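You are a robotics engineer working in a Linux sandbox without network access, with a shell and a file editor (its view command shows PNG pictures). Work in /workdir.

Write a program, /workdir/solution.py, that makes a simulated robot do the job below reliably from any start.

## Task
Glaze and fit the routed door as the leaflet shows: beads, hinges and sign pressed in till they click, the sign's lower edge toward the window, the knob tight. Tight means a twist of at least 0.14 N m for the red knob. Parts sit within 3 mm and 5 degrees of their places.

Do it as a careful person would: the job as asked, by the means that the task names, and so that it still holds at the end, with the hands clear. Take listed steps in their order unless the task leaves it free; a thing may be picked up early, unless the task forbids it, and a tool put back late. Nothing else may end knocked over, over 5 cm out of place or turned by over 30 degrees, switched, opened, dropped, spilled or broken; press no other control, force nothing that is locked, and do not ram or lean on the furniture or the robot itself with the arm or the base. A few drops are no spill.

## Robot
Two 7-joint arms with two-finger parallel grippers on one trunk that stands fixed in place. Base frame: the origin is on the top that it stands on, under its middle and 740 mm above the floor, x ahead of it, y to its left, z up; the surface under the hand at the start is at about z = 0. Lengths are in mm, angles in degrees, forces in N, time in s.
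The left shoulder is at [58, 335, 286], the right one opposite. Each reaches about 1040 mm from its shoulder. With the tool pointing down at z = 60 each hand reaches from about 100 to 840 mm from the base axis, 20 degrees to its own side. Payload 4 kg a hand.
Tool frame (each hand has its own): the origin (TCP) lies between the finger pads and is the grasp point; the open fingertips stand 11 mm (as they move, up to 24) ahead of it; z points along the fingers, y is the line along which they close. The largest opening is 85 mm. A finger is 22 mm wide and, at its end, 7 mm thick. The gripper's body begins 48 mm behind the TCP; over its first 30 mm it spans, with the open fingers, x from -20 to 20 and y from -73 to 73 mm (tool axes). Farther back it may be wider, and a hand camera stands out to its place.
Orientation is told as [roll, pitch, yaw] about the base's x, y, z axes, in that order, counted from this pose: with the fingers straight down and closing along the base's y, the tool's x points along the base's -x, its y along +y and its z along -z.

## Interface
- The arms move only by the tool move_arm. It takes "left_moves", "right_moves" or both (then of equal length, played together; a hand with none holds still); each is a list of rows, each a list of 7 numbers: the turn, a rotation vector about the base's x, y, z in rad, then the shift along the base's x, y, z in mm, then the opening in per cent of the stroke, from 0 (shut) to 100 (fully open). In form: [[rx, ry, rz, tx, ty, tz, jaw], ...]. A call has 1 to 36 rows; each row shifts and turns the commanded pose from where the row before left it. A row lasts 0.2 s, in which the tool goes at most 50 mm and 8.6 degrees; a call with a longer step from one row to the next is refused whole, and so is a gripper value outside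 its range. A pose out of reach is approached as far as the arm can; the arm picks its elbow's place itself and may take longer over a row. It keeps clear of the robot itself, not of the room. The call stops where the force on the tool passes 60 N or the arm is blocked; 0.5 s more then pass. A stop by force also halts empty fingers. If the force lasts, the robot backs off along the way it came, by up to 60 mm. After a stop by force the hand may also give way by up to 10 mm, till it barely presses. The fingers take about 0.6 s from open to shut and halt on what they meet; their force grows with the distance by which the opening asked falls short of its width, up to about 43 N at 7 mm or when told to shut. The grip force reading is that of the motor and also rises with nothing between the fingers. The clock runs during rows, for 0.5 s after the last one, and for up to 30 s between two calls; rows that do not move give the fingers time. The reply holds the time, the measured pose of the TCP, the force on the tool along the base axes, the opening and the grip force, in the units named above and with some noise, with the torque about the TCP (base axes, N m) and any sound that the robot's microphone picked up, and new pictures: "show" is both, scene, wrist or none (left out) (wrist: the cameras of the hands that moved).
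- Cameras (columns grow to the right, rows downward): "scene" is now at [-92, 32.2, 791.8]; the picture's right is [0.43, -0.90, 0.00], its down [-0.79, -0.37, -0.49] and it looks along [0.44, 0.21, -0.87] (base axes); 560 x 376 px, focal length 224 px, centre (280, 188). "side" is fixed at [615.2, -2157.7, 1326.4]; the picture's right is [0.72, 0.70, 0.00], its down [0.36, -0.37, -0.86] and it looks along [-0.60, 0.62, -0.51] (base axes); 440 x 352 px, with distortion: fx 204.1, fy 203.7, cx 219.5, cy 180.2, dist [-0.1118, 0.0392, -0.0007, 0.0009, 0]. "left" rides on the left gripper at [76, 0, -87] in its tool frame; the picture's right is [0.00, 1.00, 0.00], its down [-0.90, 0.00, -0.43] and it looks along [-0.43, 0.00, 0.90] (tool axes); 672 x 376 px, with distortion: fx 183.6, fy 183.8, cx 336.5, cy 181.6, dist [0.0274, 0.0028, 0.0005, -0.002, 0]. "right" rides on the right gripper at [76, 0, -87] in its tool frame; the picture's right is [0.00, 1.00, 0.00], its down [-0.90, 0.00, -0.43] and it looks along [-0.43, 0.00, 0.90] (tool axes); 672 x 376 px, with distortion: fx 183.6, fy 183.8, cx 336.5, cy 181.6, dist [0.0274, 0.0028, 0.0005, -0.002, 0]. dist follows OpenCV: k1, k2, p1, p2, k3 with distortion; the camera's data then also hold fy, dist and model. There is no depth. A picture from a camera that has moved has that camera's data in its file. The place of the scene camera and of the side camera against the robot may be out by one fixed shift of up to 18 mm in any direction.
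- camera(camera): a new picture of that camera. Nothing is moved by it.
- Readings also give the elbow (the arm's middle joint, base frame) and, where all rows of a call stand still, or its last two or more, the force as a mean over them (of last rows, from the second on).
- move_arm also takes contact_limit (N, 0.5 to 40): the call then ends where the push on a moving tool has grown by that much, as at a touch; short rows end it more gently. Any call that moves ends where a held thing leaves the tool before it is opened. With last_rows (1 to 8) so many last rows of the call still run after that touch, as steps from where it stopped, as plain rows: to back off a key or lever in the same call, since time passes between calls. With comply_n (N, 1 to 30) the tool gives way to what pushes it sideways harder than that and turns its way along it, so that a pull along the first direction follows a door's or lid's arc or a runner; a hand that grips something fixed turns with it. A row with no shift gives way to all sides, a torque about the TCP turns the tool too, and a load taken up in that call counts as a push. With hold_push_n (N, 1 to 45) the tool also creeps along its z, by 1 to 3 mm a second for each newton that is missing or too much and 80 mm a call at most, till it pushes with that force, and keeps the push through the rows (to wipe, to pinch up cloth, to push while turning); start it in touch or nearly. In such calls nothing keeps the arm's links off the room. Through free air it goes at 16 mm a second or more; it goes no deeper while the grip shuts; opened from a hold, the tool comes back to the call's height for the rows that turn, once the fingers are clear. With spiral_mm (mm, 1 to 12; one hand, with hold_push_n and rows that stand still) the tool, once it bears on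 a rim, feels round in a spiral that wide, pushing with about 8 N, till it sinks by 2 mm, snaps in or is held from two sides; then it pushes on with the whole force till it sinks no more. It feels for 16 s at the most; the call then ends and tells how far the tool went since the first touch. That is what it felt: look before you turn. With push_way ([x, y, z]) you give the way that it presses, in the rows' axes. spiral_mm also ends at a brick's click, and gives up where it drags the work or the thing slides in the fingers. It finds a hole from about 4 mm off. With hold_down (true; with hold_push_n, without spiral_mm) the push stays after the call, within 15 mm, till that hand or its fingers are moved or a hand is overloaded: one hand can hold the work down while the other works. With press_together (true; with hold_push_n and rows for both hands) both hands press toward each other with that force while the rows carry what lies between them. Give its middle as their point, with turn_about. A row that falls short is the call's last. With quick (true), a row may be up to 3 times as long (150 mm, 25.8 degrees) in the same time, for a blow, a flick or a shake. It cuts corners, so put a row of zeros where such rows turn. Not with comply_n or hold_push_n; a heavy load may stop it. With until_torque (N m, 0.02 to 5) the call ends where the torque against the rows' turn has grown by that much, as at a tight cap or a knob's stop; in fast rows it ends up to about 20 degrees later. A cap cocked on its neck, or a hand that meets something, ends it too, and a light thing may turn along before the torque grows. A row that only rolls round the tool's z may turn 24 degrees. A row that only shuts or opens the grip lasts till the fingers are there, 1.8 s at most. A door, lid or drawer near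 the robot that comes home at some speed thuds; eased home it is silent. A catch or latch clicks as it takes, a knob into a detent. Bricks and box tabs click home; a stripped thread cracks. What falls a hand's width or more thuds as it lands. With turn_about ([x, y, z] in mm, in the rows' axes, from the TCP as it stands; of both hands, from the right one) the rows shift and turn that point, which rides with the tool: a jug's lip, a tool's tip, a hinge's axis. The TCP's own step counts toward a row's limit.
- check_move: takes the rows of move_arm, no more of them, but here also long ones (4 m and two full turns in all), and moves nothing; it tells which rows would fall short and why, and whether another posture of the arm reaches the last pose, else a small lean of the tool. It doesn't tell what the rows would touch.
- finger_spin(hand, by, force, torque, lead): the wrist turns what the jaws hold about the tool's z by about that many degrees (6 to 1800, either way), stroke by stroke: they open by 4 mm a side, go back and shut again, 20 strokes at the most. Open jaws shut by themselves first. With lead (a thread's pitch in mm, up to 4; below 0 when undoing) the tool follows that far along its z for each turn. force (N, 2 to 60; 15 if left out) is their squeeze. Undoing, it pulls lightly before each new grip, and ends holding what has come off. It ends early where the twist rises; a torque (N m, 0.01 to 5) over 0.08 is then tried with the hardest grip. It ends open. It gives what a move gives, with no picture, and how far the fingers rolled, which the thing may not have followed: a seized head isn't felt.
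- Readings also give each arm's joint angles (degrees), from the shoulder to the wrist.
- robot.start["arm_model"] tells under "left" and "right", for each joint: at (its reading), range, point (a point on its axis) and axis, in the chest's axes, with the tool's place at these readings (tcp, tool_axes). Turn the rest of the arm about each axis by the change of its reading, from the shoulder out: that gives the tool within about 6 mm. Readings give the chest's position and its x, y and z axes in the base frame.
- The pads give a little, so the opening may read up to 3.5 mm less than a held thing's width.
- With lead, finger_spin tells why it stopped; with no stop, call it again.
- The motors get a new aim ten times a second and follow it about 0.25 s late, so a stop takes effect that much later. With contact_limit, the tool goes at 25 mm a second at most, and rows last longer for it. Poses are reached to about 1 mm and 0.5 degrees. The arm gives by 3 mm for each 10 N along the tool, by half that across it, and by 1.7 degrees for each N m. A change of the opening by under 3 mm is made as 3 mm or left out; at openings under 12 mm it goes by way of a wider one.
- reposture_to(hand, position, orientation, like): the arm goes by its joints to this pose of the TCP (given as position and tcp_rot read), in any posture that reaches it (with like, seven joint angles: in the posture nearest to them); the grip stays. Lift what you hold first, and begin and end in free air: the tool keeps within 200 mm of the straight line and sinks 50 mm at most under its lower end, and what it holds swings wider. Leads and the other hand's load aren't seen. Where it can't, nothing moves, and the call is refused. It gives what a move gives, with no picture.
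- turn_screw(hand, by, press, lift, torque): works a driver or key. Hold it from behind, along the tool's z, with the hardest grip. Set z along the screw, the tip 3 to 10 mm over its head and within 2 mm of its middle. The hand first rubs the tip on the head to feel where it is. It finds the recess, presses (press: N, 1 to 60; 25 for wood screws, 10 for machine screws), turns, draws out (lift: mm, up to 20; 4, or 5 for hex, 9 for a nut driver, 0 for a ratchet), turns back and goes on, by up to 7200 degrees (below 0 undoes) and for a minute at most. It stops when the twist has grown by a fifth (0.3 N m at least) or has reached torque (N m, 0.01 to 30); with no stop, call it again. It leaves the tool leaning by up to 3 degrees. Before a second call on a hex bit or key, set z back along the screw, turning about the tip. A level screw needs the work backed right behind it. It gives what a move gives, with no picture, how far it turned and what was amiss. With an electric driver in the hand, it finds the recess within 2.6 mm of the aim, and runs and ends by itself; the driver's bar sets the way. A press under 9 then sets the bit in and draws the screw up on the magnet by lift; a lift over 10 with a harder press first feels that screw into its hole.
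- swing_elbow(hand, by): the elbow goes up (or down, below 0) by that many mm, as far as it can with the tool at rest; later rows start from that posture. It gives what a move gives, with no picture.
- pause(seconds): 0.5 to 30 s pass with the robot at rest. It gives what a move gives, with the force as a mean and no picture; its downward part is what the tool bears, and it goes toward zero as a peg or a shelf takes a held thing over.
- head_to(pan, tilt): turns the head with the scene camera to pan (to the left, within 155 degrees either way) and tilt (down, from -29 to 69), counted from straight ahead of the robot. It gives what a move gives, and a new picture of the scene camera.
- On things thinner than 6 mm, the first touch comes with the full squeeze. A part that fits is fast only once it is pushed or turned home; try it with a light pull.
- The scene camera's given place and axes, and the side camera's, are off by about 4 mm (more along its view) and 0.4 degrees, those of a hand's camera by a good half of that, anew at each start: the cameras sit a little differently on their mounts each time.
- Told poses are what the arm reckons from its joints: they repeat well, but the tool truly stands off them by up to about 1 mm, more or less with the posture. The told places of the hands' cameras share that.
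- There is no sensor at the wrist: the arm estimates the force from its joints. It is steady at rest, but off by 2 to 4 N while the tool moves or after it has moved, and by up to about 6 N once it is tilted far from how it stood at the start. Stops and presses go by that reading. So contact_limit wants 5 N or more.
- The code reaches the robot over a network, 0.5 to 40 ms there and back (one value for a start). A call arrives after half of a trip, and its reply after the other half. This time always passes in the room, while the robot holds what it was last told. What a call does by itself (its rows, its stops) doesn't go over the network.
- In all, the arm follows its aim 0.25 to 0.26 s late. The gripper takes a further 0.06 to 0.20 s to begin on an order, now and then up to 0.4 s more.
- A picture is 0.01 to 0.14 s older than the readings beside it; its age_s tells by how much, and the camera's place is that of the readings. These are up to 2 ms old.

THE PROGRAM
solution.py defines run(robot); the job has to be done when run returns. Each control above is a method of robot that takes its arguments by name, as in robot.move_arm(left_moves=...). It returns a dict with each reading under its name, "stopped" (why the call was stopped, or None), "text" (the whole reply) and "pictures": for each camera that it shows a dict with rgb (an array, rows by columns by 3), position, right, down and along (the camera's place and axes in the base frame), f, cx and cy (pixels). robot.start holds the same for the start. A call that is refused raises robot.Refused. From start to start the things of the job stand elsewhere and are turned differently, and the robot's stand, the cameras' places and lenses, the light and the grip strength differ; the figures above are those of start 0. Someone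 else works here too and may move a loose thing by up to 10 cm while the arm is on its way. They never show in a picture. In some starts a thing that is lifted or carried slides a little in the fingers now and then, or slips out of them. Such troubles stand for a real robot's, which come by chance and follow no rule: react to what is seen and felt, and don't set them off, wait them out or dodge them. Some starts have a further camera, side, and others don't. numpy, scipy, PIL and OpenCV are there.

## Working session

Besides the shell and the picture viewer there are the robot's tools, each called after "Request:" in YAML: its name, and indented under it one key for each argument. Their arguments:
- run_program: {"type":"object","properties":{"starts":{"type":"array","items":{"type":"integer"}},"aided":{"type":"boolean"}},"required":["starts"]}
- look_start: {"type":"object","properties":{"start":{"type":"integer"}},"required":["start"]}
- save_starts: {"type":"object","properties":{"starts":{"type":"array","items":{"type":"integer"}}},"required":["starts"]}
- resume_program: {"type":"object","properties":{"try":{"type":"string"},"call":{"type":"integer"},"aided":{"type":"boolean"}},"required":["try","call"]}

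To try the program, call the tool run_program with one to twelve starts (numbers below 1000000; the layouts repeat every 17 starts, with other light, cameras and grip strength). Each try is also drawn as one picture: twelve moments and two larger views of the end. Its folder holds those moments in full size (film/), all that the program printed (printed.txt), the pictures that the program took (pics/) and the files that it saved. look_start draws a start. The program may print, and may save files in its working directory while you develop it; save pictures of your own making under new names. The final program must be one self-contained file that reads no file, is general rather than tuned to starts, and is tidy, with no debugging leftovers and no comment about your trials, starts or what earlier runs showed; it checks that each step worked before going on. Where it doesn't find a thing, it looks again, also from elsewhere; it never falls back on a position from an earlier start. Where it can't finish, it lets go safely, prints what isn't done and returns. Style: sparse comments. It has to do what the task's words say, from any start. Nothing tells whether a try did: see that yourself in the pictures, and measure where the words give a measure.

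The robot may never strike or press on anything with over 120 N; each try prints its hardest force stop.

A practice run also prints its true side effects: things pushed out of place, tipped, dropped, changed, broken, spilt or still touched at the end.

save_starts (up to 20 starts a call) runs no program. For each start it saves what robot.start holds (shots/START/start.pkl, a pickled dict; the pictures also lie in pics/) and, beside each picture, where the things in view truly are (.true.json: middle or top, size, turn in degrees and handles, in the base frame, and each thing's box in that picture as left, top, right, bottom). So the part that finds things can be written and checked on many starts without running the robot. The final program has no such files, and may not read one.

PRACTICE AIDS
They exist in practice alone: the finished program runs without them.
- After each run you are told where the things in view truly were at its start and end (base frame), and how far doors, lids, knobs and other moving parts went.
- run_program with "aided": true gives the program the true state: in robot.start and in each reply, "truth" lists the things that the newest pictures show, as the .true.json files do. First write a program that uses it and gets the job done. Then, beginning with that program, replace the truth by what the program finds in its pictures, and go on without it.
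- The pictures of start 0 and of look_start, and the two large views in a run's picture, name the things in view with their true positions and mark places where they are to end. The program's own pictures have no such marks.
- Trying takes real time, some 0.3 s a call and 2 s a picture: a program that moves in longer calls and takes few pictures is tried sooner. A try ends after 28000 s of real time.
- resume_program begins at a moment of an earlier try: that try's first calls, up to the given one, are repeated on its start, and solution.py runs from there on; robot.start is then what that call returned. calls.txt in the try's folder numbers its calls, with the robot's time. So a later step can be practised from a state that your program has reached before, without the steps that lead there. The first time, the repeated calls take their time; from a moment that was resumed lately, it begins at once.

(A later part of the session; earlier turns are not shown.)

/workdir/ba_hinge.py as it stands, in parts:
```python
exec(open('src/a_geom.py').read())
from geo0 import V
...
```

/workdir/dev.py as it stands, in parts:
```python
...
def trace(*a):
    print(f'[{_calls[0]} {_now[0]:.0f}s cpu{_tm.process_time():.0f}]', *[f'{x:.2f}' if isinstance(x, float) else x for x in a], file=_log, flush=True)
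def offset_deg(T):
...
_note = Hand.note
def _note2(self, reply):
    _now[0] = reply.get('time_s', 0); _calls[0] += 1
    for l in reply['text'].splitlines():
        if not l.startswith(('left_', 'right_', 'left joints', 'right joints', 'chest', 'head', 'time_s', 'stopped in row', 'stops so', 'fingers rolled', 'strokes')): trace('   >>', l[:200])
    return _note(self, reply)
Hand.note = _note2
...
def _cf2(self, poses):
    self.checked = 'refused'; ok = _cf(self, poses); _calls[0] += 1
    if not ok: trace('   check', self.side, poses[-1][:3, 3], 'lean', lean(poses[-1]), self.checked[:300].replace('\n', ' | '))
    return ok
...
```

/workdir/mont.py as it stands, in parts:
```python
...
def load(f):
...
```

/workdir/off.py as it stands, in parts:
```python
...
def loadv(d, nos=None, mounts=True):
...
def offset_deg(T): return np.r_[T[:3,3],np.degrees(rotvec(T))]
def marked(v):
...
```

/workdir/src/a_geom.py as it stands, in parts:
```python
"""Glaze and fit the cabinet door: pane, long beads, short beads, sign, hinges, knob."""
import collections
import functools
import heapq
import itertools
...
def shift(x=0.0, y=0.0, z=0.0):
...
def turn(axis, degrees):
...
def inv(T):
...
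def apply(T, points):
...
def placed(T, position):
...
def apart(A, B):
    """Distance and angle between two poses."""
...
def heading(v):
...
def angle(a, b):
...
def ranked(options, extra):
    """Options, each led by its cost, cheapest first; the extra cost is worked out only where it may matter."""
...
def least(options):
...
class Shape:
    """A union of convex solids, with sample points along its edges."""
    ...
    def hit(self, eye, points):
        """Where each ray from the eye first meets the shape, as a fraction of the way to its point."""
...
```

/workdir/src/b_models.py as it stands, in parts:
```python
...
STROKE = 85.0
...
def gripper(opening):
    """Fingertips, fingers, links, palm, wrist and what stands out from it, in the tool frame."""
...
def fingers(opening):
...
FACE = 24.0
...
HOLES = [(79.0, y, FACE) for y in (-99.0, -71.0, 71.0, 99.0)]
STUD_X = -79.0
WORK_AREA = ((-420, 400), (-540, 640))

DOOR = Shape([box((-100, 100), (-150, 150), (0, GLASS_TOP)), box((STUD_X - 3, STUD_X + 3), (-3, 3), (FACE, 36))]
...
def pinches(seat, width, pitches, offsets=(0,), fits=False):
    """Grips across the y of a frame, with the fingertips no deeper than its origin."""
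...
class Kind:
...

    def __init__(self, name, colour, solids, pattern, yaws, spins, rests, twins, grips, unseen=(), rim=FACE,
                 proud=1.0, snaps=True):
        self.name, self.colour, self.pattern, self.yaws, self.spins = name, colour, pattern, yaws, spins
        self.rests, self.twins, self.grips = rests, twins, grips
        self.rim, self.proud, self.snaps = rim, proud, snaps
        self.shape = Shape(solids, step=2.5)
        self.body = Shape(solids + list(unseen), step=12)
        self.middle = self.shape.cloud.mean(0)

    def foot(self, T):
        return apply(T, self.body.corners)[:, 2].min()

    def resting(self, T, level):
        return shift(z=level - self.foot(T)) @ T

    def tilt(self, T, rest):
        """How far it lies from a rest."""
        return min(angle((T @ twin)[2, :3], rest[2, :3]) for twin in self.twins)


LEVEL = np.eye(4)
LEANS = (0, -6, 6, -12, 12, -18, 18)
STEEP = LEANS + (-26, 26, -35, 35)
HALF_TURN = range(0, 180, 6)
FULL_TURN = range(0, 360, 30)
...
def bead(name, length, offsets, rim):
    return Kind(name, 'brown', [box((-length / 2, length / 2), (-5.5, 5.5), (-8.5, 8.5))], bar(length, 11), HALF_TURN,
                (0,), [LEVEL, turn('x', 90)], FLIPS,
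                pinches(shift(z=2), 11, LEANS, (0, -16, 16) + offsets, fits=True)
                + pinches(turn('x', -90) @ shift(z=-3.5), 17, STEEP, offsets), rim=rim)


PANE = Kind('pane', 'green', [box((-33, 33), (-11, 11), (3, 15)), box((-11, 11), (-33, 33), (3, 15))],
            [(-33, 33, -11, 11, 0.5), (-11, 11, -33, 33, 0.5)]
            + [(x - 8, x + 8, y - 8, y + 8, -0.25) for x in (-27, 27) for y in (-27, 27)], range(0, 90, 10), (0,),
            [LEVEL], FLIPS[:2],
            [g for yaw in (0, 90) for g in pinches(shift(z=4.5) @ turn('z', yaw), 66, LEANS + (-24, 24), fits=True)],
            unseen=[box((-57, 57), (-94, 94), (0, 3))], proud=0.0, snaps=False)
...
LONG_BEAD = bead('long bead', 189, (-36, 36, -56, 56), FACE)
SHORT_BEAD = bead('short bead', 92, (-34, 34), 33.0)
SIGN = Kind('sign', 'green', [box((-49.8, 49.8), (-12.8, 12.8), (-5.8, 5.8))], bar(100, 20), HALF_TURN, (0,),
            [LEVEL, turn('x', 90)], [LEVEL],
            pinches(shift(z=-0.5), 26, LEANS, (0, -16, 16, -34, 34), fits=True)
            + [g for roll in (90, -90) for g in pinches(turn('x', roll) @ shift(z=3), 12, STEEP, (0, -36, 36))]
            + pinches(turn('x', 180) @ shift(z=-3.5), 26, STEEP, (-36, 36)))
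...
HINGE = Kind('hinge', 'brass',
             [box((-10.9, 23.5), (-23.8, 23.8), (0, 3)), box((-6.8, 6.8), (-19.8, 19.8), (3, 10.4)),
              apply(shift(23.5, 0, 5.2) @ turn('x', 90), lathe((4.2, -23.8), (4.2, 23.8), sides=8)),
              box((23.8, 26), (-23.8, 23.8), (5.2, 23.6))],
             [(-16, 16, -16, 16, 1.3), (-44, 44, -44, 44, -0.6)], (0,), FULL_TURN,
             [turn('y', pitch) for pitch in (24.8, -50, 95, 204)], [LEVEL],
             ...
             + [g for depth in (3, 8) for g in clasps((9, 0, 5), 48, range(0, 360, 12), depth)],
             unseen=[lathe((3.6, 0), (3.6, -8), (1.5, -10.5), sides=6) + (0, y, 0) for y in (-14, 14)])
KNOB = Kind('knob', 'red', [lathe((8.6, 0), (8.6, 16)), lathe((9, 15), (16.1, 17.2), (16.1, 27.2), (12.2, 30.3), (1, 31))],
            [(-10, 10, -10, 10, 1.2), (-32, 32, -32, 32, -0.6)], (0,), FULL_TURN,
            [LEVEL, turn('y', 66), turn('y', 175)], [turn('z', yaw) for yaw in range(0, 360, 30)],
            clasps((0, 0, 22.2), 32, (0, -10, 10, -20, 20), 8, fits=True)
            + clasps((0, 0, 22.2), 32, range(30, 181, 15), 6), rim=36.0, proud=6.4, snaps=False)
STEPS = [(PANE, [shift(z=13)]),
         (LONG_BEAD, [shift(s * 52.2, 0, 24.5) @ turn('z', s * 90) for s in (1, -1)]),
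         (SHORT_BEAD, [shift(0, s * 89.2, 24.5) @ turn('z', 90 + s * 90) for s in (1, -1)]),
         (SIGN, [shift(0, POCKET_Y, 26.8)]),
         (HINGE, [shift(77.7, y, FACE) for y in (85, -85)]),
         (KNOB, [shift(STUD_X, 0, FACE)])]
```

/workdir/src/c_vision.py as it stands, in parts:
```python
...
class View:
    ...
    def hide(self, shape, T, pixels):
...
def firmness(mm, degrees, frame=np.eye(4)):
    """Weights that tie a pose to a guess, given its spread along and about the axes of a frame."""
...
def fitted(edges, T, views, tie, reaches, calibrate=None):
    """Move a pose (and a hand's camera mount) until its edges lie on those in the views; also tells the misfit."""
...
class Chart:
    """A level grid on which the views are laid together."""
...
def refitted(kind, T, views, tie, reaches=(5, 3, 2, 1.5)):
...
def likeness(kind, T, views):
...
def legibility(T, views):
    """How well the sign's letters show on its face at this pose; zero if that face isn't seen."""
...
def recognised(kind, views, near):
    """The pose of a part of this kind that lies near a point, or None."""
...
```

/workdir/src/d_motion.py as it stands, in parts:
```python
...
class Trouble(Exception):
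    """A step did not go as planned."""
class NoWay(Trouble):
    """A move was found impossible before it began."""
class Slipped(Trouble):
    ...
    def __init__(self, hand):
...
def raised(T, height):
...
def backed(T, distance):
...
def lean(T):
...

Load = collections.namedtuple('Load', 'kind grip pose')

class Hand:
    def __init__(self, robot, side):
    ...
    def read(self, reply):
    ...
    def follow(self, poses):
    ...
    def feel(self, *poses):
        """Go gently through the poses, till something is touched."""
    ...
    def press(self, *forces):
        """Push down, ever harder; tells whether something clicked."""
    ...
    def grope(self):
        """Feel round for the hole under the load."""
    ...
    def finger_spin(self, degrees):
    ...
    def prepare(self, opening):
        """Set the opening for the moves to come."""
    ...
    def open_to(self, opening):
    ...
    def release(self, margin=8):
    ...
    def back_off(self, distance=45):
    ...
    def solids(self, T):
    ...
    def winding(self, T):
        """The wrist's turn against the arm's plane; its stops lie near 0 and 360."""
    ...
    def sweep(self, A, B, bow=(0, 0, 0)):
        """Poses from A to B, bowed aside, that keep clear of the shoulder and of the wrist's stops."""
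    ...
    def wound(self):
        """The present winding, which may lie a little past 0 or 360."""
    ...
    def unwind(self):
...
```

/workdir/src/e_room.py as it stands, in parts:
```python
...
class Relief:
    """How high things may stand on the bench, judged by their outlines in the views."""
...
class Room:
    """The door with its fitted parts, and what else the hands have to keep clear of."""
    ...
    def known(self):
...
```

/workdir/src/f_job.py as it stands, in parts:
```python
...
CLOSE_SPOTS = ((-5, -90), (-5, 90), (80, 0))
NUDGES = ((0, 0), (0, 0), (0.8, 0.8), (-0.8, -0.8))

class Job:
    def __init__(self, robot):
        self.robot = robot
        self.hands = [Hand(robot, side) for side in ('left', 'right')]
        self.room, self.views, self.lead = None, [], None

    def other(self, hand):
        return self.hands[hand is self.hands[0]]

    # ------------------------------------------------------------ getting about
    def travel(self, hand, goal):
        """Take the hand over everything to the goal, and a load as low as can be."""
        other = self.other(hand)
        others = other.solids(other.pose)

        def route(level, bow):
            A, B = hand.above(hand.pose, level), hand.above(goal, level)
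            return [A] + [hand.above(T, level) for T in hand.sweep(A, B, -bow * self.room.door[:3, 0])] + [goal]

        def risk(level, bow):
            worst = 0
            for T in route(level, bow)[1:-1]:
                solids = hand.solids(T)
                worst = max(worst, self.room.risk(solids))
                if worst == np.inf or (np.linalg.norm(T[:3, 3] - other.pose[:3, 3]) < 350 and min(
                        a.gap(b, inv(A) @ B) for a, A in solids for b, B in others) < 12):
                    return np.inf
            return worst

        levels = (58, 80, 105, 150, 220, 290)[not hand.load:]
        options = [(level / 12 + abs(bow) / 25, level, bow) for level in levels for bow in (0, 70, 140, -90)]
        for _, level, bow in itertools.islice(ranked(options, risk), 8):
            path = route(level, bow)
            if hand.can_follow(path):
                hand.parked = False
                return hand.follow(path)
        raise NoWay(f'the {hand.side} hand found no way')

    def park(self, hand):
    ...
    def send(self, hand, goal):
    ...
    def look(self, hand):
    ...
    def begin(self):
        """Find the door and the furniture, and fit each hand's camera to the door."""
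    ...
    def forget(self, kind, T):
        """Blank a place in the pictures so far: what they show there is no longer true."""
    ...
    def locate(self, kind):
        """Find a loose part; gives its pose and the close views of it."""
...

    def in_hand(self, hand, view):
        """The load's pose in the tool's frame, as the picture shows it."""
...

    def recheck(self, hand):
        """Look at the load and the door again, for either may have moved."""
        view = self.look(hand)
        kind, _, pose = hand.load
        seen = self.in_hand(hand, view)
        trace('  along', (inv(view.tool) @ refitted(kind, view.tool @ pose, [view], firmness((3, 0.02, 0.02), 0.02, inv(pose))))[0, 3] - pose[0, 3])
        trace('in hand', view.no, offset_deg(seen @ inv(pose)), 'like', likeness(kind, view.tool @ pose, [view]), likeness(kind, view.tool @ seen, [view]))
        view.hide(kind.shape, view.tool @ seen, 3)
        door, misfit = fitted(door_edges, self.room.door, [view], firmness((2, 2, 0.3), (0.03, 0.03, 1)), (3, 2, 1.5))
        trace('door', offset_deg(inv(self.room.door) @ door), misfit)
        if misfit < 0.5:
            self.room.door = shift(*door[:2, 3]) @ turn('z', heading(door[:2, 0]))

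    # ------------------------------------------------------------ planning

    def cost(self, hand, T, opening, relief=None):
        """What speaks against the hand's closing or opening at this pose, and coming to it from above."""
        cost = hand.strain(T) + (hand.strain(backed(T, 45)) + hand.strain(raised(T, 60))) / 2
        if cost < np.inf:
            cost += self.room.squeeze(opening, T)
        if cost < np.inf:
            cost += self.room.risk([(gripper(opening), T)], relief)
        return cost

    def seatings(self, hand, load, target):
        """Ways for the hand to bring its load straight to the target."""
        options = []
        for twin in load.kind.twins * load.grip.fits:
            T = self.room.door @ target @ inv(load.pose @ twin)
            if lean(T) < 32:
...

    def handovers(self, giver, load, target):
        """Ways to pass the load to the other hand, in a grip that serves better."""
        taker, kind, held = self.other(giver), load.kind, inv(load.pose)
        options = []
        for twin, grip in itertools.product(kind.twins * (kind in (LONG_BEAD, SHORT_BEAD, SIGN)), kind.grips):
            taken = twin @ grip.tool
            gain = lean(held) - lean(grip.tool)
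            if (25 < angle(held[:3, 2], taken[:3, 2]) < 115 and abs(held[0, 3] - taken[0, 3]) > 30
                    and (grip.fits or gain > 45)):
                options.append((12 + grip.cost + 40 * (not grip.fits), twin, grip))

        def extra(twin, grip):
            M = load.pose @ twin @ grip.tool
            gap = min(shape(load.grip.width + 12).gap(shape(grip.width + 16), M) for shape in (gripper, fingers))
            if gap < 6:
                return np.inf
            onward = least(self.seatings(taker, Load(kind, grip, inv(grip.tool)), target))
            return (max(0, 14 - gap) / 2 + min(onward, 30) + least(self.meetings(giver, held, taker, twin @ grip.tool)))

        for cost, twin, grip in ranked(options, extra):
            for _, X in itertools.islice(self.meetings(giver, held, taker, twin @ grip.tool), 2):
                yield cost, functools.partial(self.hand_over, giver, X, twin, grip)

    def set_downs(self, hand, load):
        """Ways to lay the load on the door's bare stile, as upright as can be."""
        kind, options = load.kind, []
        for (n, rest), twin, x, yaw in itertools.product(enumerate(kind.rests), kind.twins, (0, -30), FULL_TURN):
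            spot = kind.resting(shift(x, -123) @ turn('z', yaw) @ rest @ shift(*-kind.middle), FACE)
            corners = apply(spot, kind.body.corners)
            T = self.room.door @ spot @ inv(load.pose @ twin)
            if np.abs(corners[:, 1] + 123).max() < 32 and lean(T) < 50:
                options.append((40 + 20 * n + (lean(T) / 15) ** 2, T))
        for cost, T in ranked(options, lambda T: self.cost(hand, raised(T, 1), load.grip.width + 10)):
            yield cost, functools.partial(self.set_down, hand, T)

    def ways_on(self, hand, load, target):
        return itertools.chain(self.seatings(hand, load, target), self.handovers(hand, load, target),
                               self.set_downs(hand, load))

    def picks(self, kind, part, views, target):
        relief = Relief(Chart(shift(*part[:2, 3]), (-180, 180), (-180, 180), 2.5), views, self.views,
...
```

```bash
cd /workdir; python3 - <<'EOF'
p='src/b_models.py'; s=open(p).read()
s=s.replace('''    def __init__(self, name, colour, solids, pattern, yaws, spins, rests, twins, grips, unseen=(), rim=FACE,
                 proud=1.0, snaps=True):
        self.name, self.colour, self.pattern, self.yaws, self.spins = name, colour, pattern, yaws, spins
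        self.rests, self.twins, self.grips = rests, twins, grips
        self.rim, self.proud, self.snaps = rim, proud, snaps
        self.shape = Shape(solids, step=2.5)
        self.body = Shape(solids + list(unseen), step=12)
        self.middle = self.shape.cloud.mean(0)
''','''    def __init__(self, name, colour, solids, pattern, yaws, spins, rests, twins, grips, unseen=(), rim=FACE,
                 proud=1.5, inset=0.0, snaps=True):
        self.name, self.colour, self.pattern, self.yaws, self.spins = name, colour, pattern, yaws, spins
        self.rests, self.twins, self.grips = rests, twins, grips
        self.rim = rim          # the highest level that it has to clear on its way in
        self.proud = proud      # how high it stands in its place before it is driven home
        self.inset = inset      # how far from the rebate's side it is let down
        self.snaps = snaps
        self.shape = Shape(solids, step=2.5)
        self.body = Shape(solids + list(unseen), step=12)
        self.middle = self.shape.cloud.mean(0)
        top = 100 * (1 - self.shape.hit(np.array([0, 0, 100.0]), np.zeros((1, 3)))[0])
        self.touches = pinches(shift(z=top), 0, LEANS)
''')
s=s.replace('''        return min(angle((T @ twin)[2, :3], rest[2, :3]) for twin in self.twins)
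''','''        return min(angle((T @ twin)[2, :3], rest[2, :3]) for twin in self.twins)

    def lies_at(self, T, place):
        x, y, z = (T - place)[:3, 3]
        twist = min(apart(T @ twin, place)[1] for twin in self.twins)
        return np.hypot(x, y) < 3 and z < self.proud + 2 and twist < (18 if self is KNOB else 4)
''')
s=s.replace("17, STEEP, offsets), rim=rim)","17, STEEP, offsets), rim=rim, proud=2.0, inset=1.2)")
s=s.replace("+ (0, y, 0) for y in (-14, 14)])","+ (0, y, 0) for y in (-14, 14)], proud=9.0)")
s=s.replace("STUD_X = -79.0\n","STUD_X = -79.0\nPITCH = 1.0\n")
open(p,'w').write(s)

p='src/f_job.py'; s=open(p).read()
s=s.replace("NUDGES = ((0, 0), (0, 0), (0.8, 0.8), (-0.8, -0.8))","NUDGES = ((0, 0), (0.9, 0.5), (-0.9, -0.5), (1.8, -0.5), (-1.8, 0.5))\nSTRIDE = 120")
s=s.replace('''        self.hands = [Hand(robot, side) for side in ('left', 'right')]
        self.room, self.views, self.lead = None, [], None

    def other(self, hand):
        return self.hands[hand is self.hands[0]]
''','''        self.hands = left, right = Hand(robot, 'left'), Hand(robot, 'right')
        left.other, right.other = right, left
        self.room, self.views, self.lead, self.seating_costs = None, [], None, {}
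''').replace("        self.robot = robot\n","")
s=s.replace("self.other(hand)","hand.other").replace("self.other(giver)","giver.other")
s=s.replace('''        other = hand.other
        others = other.solids(other.pose)
''','''        hand.unwind()
        other = hand.other
        others = other.solids(other.pose)
''')
s=s.replace('''        other = hand.other
        view.hide(gripper(round(other.opening)), other.pose, 3)''','''        view.hide(gripper(round(hand.other.opening)), hand.other.pose, 3)''')
a=s.index("    def in_hand(self"); b=s.index("    # ------------------------------------------------------------ planning")
s=s[:a]+'''    def recheck(self, hand):
        """Look at the load, which may have slid in the fingers; gives the view without it."""
        view = self.look(hand)
        kind, grip, pose = hand.load
        held = view.tool @ pose
        seen = refitted(kind, held, [view], firmness((0.02, 0.02, 4), 0.02, inv(pose)), (8, 5, 3, 2, 1.5))
        before, after = likeness(kind, held, [view]), likeness(kind, seen, [view])
        trace('in hand', view.no, (inv(view.tool) @ seen)[:3, 3] - pose[:3, 3], 'like', before, after)
        if after > before + 0.03 and apart(held, seen)[0] < 9:
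            held = seen
        hand.load = Load(kind, grip, inv(view.tool) @ held)
        if max(before, after) < 0.45:
            hand.load = hand.load._replace(sure=False)
            raise Trouble(f'the {kind.name} has shifted in the fingers')
        if kind is SIGN:
            trace('legibility', legibility(held, [view]), legibility(held @ turn('z', 180), [view]))
        if kind is SIGN and legibility(held @ turn('z', 180), [view]) > max(0, legibility(held, [view])) + 0.15:
            hand.load = Load(kind, grip, hand.load.pose @ turn('z', 180))
            raise Trouble('the sign was the wrong way round')
        view.hide(kind.shape, held, 3)
        return view

    def refit_door(self, view):
        door, misfit = fitted(door_edges, self.room.door, [view], firmness((2, 2, 0.3), (0.03, 0.03, 1)), (3, 2, 1.5))
        trace('door', offset_deg(inv(self.room.door) @ door)[[0, 1, 5]], misfit)
        if misfit < 0.5:
            self.room.door = shift(*door[:2, 3]) @ turn('z', heading(door[:2, 0]))

'''+s[b:]
s=s.replace("kind, grip, pose = hand.load\n","kind, grip, pose, _ = hand.load\n")
a=s.index("    def handovers(self"); 
s=s[:a]+'''    def handovers(self, giver, load, target):
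        """Ways to pass the load to the other hand, in a grip that serves better."""
        taker, kind, held = giver.other, load.kind, inv(load.pose)
        options = []
        for twin, grip in itertools.product(kind.twins * (kind in (LONG_BEAD, SHORT_BEAD, SIGN)), kind.grips):
            taken = twin @ grip.tool
            if (abs(held[0, 3] - taken[0, 3]) > 30 and 25 < angle(held[:3, 2], taken[:3, 2]) < 115
                    and (grip.fits or lean(held) - lean(grip.tool) > 45)):
                options.append((12 + grip.cost + 40 * (not grip.fits), twin, grip))

        def extra(twin, grip):
            M = load.pose @ twin @ grip.tool
            gap = min(shape(load.grip.width + 12).gap(shape(grip.width + 16), M) for shape in (gripper, fingers))
            if gap < 6:
                return np.inf
            if (key := (taker, id(grip))) not in self.seating_costs:
                self.seating_costs[key] = least(self.seatings(taker, Load(kind, grip, inv(grip.tool)), target))
            return max(0, 14 - gap) / 2 + min(self.seating_costs[key], 30)

        passes = list(itertools.islice(ranked(options, extra), 4))
        meetings = [(cost + more, X, twin, grip) for cost, twin, grip in passes
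                    for more, X in itertools.islice(self.meetings(giver, held, taker, twin @ grip.tool), 2)]
        for cost, *how in sorted(meetings, key=lambda meeting: meeting[0]):
            yield cost, functools.partial(self.hand_over, giver, *how)

    def set_downs(self, hand, load):
        """Ways to lay the load on the door's bare end, as upright as can be."""
        kind, options = load.kind, []
        y, room = (-72, 60) if kind is PANE else (-123, 28)
        for (n, rest), twin, x, yaw in itertools.product(enumerate(kind.rests), kind.twins, (0, -30), FULL_TURN):
            spot = kind.resting(shift(x, y) @ turn('z', yaw) @ rest @ shift(*-kind.middle), FACE)
            corners = apply(spot, kind.body.corners)
            T = self.room.door @ spot @ inv(load.pose @ twin)
            if np.abs(corners[:, 1] - y).max() < room and corners[:, 0].min() > -100 and lean(T) < 50:
                options.append((40 + 20 * n + (lean(T) / 15) ** 2, T))
        for cost, T in ranked(options, lambda T: self.cost(hand, raised(T, 1), load.grip.width + 10)):
            yield cost, functools.partial(self.set_down, hand, T)

    def ways_on(self, hand, load, target):
        if load.sure:
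            yield from self.seatings(hand, load, target)
            yield from self.handovers(hand, load, target)
        yield from self.set_downs(hand, load)

    def picks(self, kind, part, views, target):
        """Hands and grips to take the part with, judged also by what has to follow."""
        relief = Relief(Chart(shift(*part[:2, 3]), (-180, 180), (-180, 180), 2.5), views, self.views,
                        self.room.known() + [(kind.body, part)])
        options, onward = [], {}
        for hand in self.hands:
            grips = []
            for twin, grip in itertools.product(kind.twins, kind.grips):
                if lean(T := part @ twin @ grip.tool) < 50:
                    grips.append((grip.cost + 12 * (not grip.fits) + (lean(T) / 18) ** 2 + hand.parked
                                  + abs(hand.winding(T) - hand.wound()) / 200, hand, part @ twin, grip))
            options += itertools.islice(ranked(grips, lambda hand, part, grip: self.cost(
                hand, part @ grip.tool, min(grip.width + 14, STROKE), relief)), 20)

        def extra(hand, _, grip):
            if (key := (hand, id(grip))) not in onward:
                onward[key] = least(self.ways_on(hand, Load(kind, grip, inv(grip.tool)), target))
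            return onward[key] - 12 * (not grip.fits)

        return ranked(options, extra)

    # ------------------------------------------------------------ handling

    def fetch(self, kind, part, views, target):
        for cost, hand, part, grip in itertools.islice(self.picks(kind, part, views, target), 8):
            trace('pick', hand.side, 'cost', cost, 'lean', lean(part @ grip.tool), 'offset', grip.offset, 'fits', grip.fits)
            hand.prepare(grip.width + 14)
            with contextlib.suppress(NoWay):
                self.send(hand, backed(part @ grip.tool, 45))
                self.forget(kind, part)
                self.lead = part[:3, 3]
                self.grasp(hand, kind, part, grip, [self.look(hand)], 0.2)
                self.lead = None
                return
        raise Trouble(f'the {kind.name} could not be reached')

    def grasp(self, hand, kind, part, grip, views, play):
        """From just before the part: look, go in gently and shut the fingers."""
        seen = refitted(kind, part, views, firmness((2, 2, play), (0.2, 0.2, 2), grip.tool))
        trace('pregrasp', views[-1].no, offset_deg(inv(part @ grip.tool) @ seen @ grip.tool), 'like', likeness(kind, part, views), likeness(kind, seen, views))
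        if likeness(kind, part, views) < 0.5 or likeness(kind, seen, views) < 0.68:
            raise Trouble(f'the {kind.name} has moved')
        goal = seen @ grip.tool
        hand.follow([backed(goal, 32)])
        hand.feel(goal)
        off = (inv(hand.pose) @ goal)[:3, 3]
        if np.linalg.norm(off) > 2.5:
            hand.back_off()
            raise Trouble(f'a finger met something beside the {kind.name}')
        hand.open_to(0)
        trace('shut', hand.opening, 'off', off)
        if not -4.5 < hand.opening - grip.width < 2.5:
            hand.open_to(max(hand.opening + 6, grip.width + 14))
            hand.back_off()
            raise Trouble(f'the grip on the {kind.name} failed')
        hand.load = Load(kind, grip, shift(off[0], 0, off[2]) @ inv(grip.tool))

    def hand_over(self, giver, X, twin, grip):
        taker, kind = giver.other, giver.load.kind
        trace('handover', X[:3, 3], 'offset', grip.offset, 'pitch', lean(grip.tool))
        self.send(giver, X @ inv(giver.load.pose))
        self.recheck(giver)
        part = giver.pose @ giver.load.pose @ twin
        taker.prepare(grip.width + 16)
        self.travel(taker, backed(part @ grip.tool, 60) @ shift(x=-45))
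        views = [self.look(taker)]
        taker.follow([backed(part @ grip.tool, 45)])
        try:
            self.grasp(taker, kind, part, grip, views + [self.look(taker)], 2)
        except Trouble:
            giver.load = giver.load and giver.load._replace(sure=False)
            taker.back_off(30)
            raise
        giver.release(12)
        giver.back_off(60)

    def set_down(self, hand, T):
        trace('set down')
        self.send(hand, raised(T, 20))
        hand.feel(raised(T, -8))
        self.lead = (hand.pose @ hand.load.pose)[:3, 3]
        hand.release(10)
        hand.back_off()

    def seat(self, hand, twin, target):
        """Put the load into its place and make it fast."""
        kind = hand.load.kind
        lift = kind.rim + 9 - kind.foot(target)

        def holding(x=0.0, y=0.0, z=0.0):
            return self.room.door @ target @ shift(x, y, z) @ inv(hand.load.pose @ twin)

        def height():
            trace('  at', offset_deg(inv(self.room.door @ target) @ hand.pose @ hand.load.pose @ twin), hand.force, hand.stopped[:40])
            return hand.pose[2, 3] - holding()[2, 3]

        def driven(x, slack, *forces):
            if not hand.clicked and height() > kind.proud + slack:
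                return False
            if kind.inset and not hand.clicked:
                hand.follow([holding(x, 0, height() + 0.5)])
            return not kind.snaps or hand.press(*forces)

        self.send(hand, holding(z=lift))
        self.lead = (self.room.door @ target)[:3, 3]
        for n, (x, y) in enumerate(NUDGES):
            self.refit_door(self.recheck(hand))
            hand.clicked, slack = False, 3.5 + n * kind.snaps
            hand.feel(holding(x, y + kind.inset, lift), holding(x, y + kind.inset, -9))
            if driven(x, slack, 28):
                break
            hand.grope()
            if driven(x, slack, 28, 40) or height() < 1:
                break
            hand.follow([holding(x, y, lift)])
        else:
            hand.load = hand.load._replace(sure=False)
            raise Trouble(f'the {kind.name} did not go in')
        height()
        hand.release()
        hand.back_off()
        return hand.clicked or self.secure(kind, target)

    def secure(self, kind, target):
        """Drive home a part that lies in its place, and feel whether it is down."""
        place = self.room.door @ target
        if kind is KNOB:
            self.tighten(place)
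        options = [(grip.cost + 3 * hand.parked + abs(hand.winding(T) - hand.wound()) / 100, hand, T)
                   for hand, twin, grip in itertools.product(self.hands, kind.twins, kind.touches)
                   if lean(T := place @ twin @ grip.tool) < 30]
        for _, hand, T in itertools.islice(ranked(options, lambda hand, T: self.cost(hand, T, 0)), 6):
            with contextlib.suppress(NoWay):
                self.send(hand, raised(T, 45))
                hand.open_to(0)
                hand.clicked = False
                hand.follow([raised(T, 20)])
                hand.feel(raised(T, -4))
                trace('touch', hand.pose[2, 3] - T[2, 3])
                if kind.snaps and hand.stopped and hand.pose[2, 3] - T[2, 3] < kind.proud + 1:
                    hand.press(30, 42)
                height = hand.pose[2, 3] - T[2, 3]
                trace('secure', kind.name, height, hand.clicked)
                hand.back_off()
                return hand.clicked or -2 < height < (0.4 if kind.snaps else 2)
        raise Trouble(f'the fitted {kind.name} could not be reached')

    def tighten(self, place):
        grip, options = KNOB.grips[0], []
        opening = grip.width + 12
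        for hand, yaw in itertools.product(self.hands, range(0, 360, 15)):
            stroke = [raised(place, 1) @ turn('z', yaw - STRIDE * t) @ grip.tool for t in np.linspace(0, 1, 5)]
            if hand.winding(stroke[0]) < hand.winding(stroke[-1]):
                options.append((3 * hand.parked + abs(hand.winding(stroke[0]) - hand.wound()) / 100, hand, stroke))
        strokes = ranked(options, lambda hand, stroke: sum(self.cost(hand, T, opening) for T in stroke))
        for _, hand, (start, *_) in itertools.islice(strokes, 6):
            hand.prepare(opening)
            with contextlib.suppress(NoWay):
                self.send(hand, backed(start, 30))
                hand.feel(start)
                for _ in range(3600 // STRIDE):
                    rolled = hand.finger_spin(STRIDE)
                    trace('spin', rolled, hand.stopped, offset_deg(inv(start) @ hand.pose), hand.joints[6])
                    if hand.stopped:
                        break
                    hand.follow(hand.sweep(hand.pose, start))
                tight = 'torque asked' in hand.stopped
                hand.open_to(opening)
                hand.back_off()
                if tight:
                    return
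                break
        raise Trouble('the knob could not be tightened')

    def take_a_way(self, ways):
        for _, act in itertools.islice(ways, 10):
            with contextlib.suppress(NoWay):
                return act()
        raise NoWay('found no way on with the part in hand')

    def advance(self, kind, target):
        """Take the next step with a part; True when it is fitted."""
        for hand in self.hands:
            if hand.load:
                return self.take_a_way(self.ways_on(hand, hand.load, target))
        part, views = self.locate(kind)
        trace('found', kind.name, part[:3, 3], offset_deg(part)[3:], 'like', likeness(kind, part, views), [v.no for v in views])
        if kind.lies_at(part, self.room.door @ target):
            self.lead = part[:3, 3]
            if (done := self.secure(kind, target)) or kind is KNOB:
                return done
        return self.fetch(kind, part, views, target)

    def fit(self, kind, target):
        self.lead, self.seating_costs, troubles = None, {}, 0
        for _ in range(20):
            try:
                if self.advance(kind, target):
                    return self.room.parts.append((kind, target))
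            except Trouble as trouble:
                trace('TROUBLE', trouble)
                if isinstance(trouble, Slipped):
                    self.lead = trouble.place
                if (troubles := troubles + 1) > 7:
                    raise
        raise Trouble(f'the {kind.name} would not stay in its place')

    def finish(self):
        """Lay down whatever is still held, and take the hands away."""
        for hand in self.hands:
            with contextlib.suppress(Trouble):
                if hand.load:
                    self.take_a_way(self.set_downs(hand, hand.load))
            with contextlib.suppress(Trouble):
                if hand.load:
                    hand.feel(placed(hand.pose, (*hand.pose[:2, 3], 0)))
                    hand.release()
                    hand.back_off()
        for hand in self.hands * bool(self.room):
            with contextlib.suppress(Trouble):
                self.park(hand)


def run(robot):
    job = Job(robot)
    todo = [(kind, target) for kind, targets in STEPS for target in targets]
    try:
        job.begin()
        while todo:
            job.fit(*todo[0])
            del todo[0]
    except (Trouble, robot.Refused) as trouble:
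        print(f'Stopped: {trouble}. Not done: {", ".join(kind.name for kind, _ in todo)}.')
    with contextlib.suppress(robot.Refused):
        job.finish()
'''
open(p,'w').write(s)
p='src/a_geom.py'; s=open(p).read(); s=s.replace("import collections\n","import collections\nimport contextlib\n"); open(p,'w').write(s)
p='src/d_motion.py'; s=open(p).read(); s=s.replace("Load = collections.namedtuple('Load', 'kind grip pose')","Load = collections.namedtuple('Load', 'kind grip pose sure', defaults=(True,))"); open(p,'w').write(s)

p='dev.py'; s=open(p).read()
s=s.replace('''def _note2(self, reply):
''','''_t0 = _tm.time(); _bad = [0]
def _note2(self, reply, rows=None):
''').replace("    return _note(self, reply)","    if _tm.time() - _t0 > 4500 or _bad[0] > 200: trace('GUARD'); raise SystemExit('dev guard')\n    return _note(self, reply, rows)")
s=s.replace("    if not ok: trace(","    _bad[0] += not ok\n    if _bad[0] > 200: trace('GUARD'); raise SystemExit('dev guard')\n    if not ok: trace(")
s=s.replace("cpu{_tm.process_time():.0f}]","cpu{_tm.process_time():.0f} w{(_tm.time() - _t0) / 60:.0f}]")
open(p,'w').write(s)
EOF
./mk.sh dev.py
cat > t11.py <<'EOF'
exec(open('off.py').read())
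import cProfile, pstats
def trace(*a): print(*a)
st=pickle.load(open('shots/5/start.pkl','rb')); rb=types.SimpleNamespace(start=st)
job=Job(rb); d='runs/016_start5'
vs=loadv(d,[1,2]); door=loadv(d,[34])[0].rec['door']
job.room=Room(door,vs,[h.shoulder for h in job.hands]); job.views=vs
job.room.parts=[(PANE,STEPS[0][1][0])]
for kind,nos,pt,tg in ((LONG_BEAD,[34,35,36],(124,86,5),STEPS[1][1][1]),(SHORT_BEAD,[45,46,47],(308,13,5),STEPS[2][1][0]),(HINGE,[75,76,77],(497,590,5),STEPS[4][1][0])):
    views=[marked(v) for v in loadv(d,nos)]; part=recognised(kind,views,np.array(pt,float)); job.seating_costs={}
    t=time.time(); pr=cProfile.Profile(); pr.enable()
    for cost,hand,p,grip in itertools.islice(job.picks(kind,part,views,tg),2): print(kind.name,cost,hand.side,grip.offset,grip.fits,lean(p@grip.tool),time.time()-t)
    pr.disable()
    if kind is LONG_BEAD: pstats.Stats(pr).sort_stats('cumtime').print_stats(14)
print([ (k.name, k.touches[0].tool[2,3]) for k,_ in STEPS])
EOF
python3 t11.py | cut -c1-150
```

```text
long bead 16.50180259010757 left -56 False 0.0015786801104618266 6.902448654174805
long bead 16.50180259010757 left 56 False 0.0015786801104618266 6.902501106262207
         5529050 function calls (5521780 primitive calls) in 6.902 seconds

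   Ordered by: cumulative time
   List reduced from 192 to 14 due to restriction <14>

   ncalls  tottime  percall  cumtime  percall filename:lineno(function)
   787/45    0.012    0.000    6.787    0.151 <string>:74(ranked)
       36    0.002    0.000    6.662    0.185 <string>:1298(extra)
    84/36    0.000    0.000    6.660    0.185 <string>:86(least)
       72    0.000    0.000    6.660    0.092 <string>:1278(ways_on)
    84/36    0.000    0.000    6.660    0.185 {built-in method builtins.next}
       72    0.060    0.001    6.659    0.092 <string>:1240(handovers)
     3216    0.015    0.000    3.435    0.001 <string>:1250(extra)
     6638    0.014    0.000    3.359    0.001 <string>:131(gap)
    14566    0.847    0.000    3.326    0.000 <string>:118(distance)
13354/6922    0.005    0.000    3.312    0.000 {built-in method builtins.min}
     9648    0.006    0.000    3.308    0.000 <string>:1252(<genexpr>)
      144    0.077    0.001    2.830    0.020 <string>:1227(meetings)
    26688    0.091    0.000    2.640    0.000 <string>:838(strain)
   209778    2.458    0.000    2.458    0.000 {method 'reduce' of 'numpy.ufunc' objects}


short bead 14.706662306412564 right -34 False 5.999978886102803 5.151211738586426
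short bead 14.706662306412564 right 34 False 5.999978886102803 5.1512610912323
hinge 2.1726960219599043 left 0 True 18.79983246715055 0.13595962524414062
hinge 2.388951517550405 left 0 True 24.799832466835188 0.1377701759338379
[('pane', np.float64(39.2)), ('long bead', np.float64(32.699999999999996)), ('short bead', np.float64(32.699999999999996)), ('sign', np.float64(29.999
```

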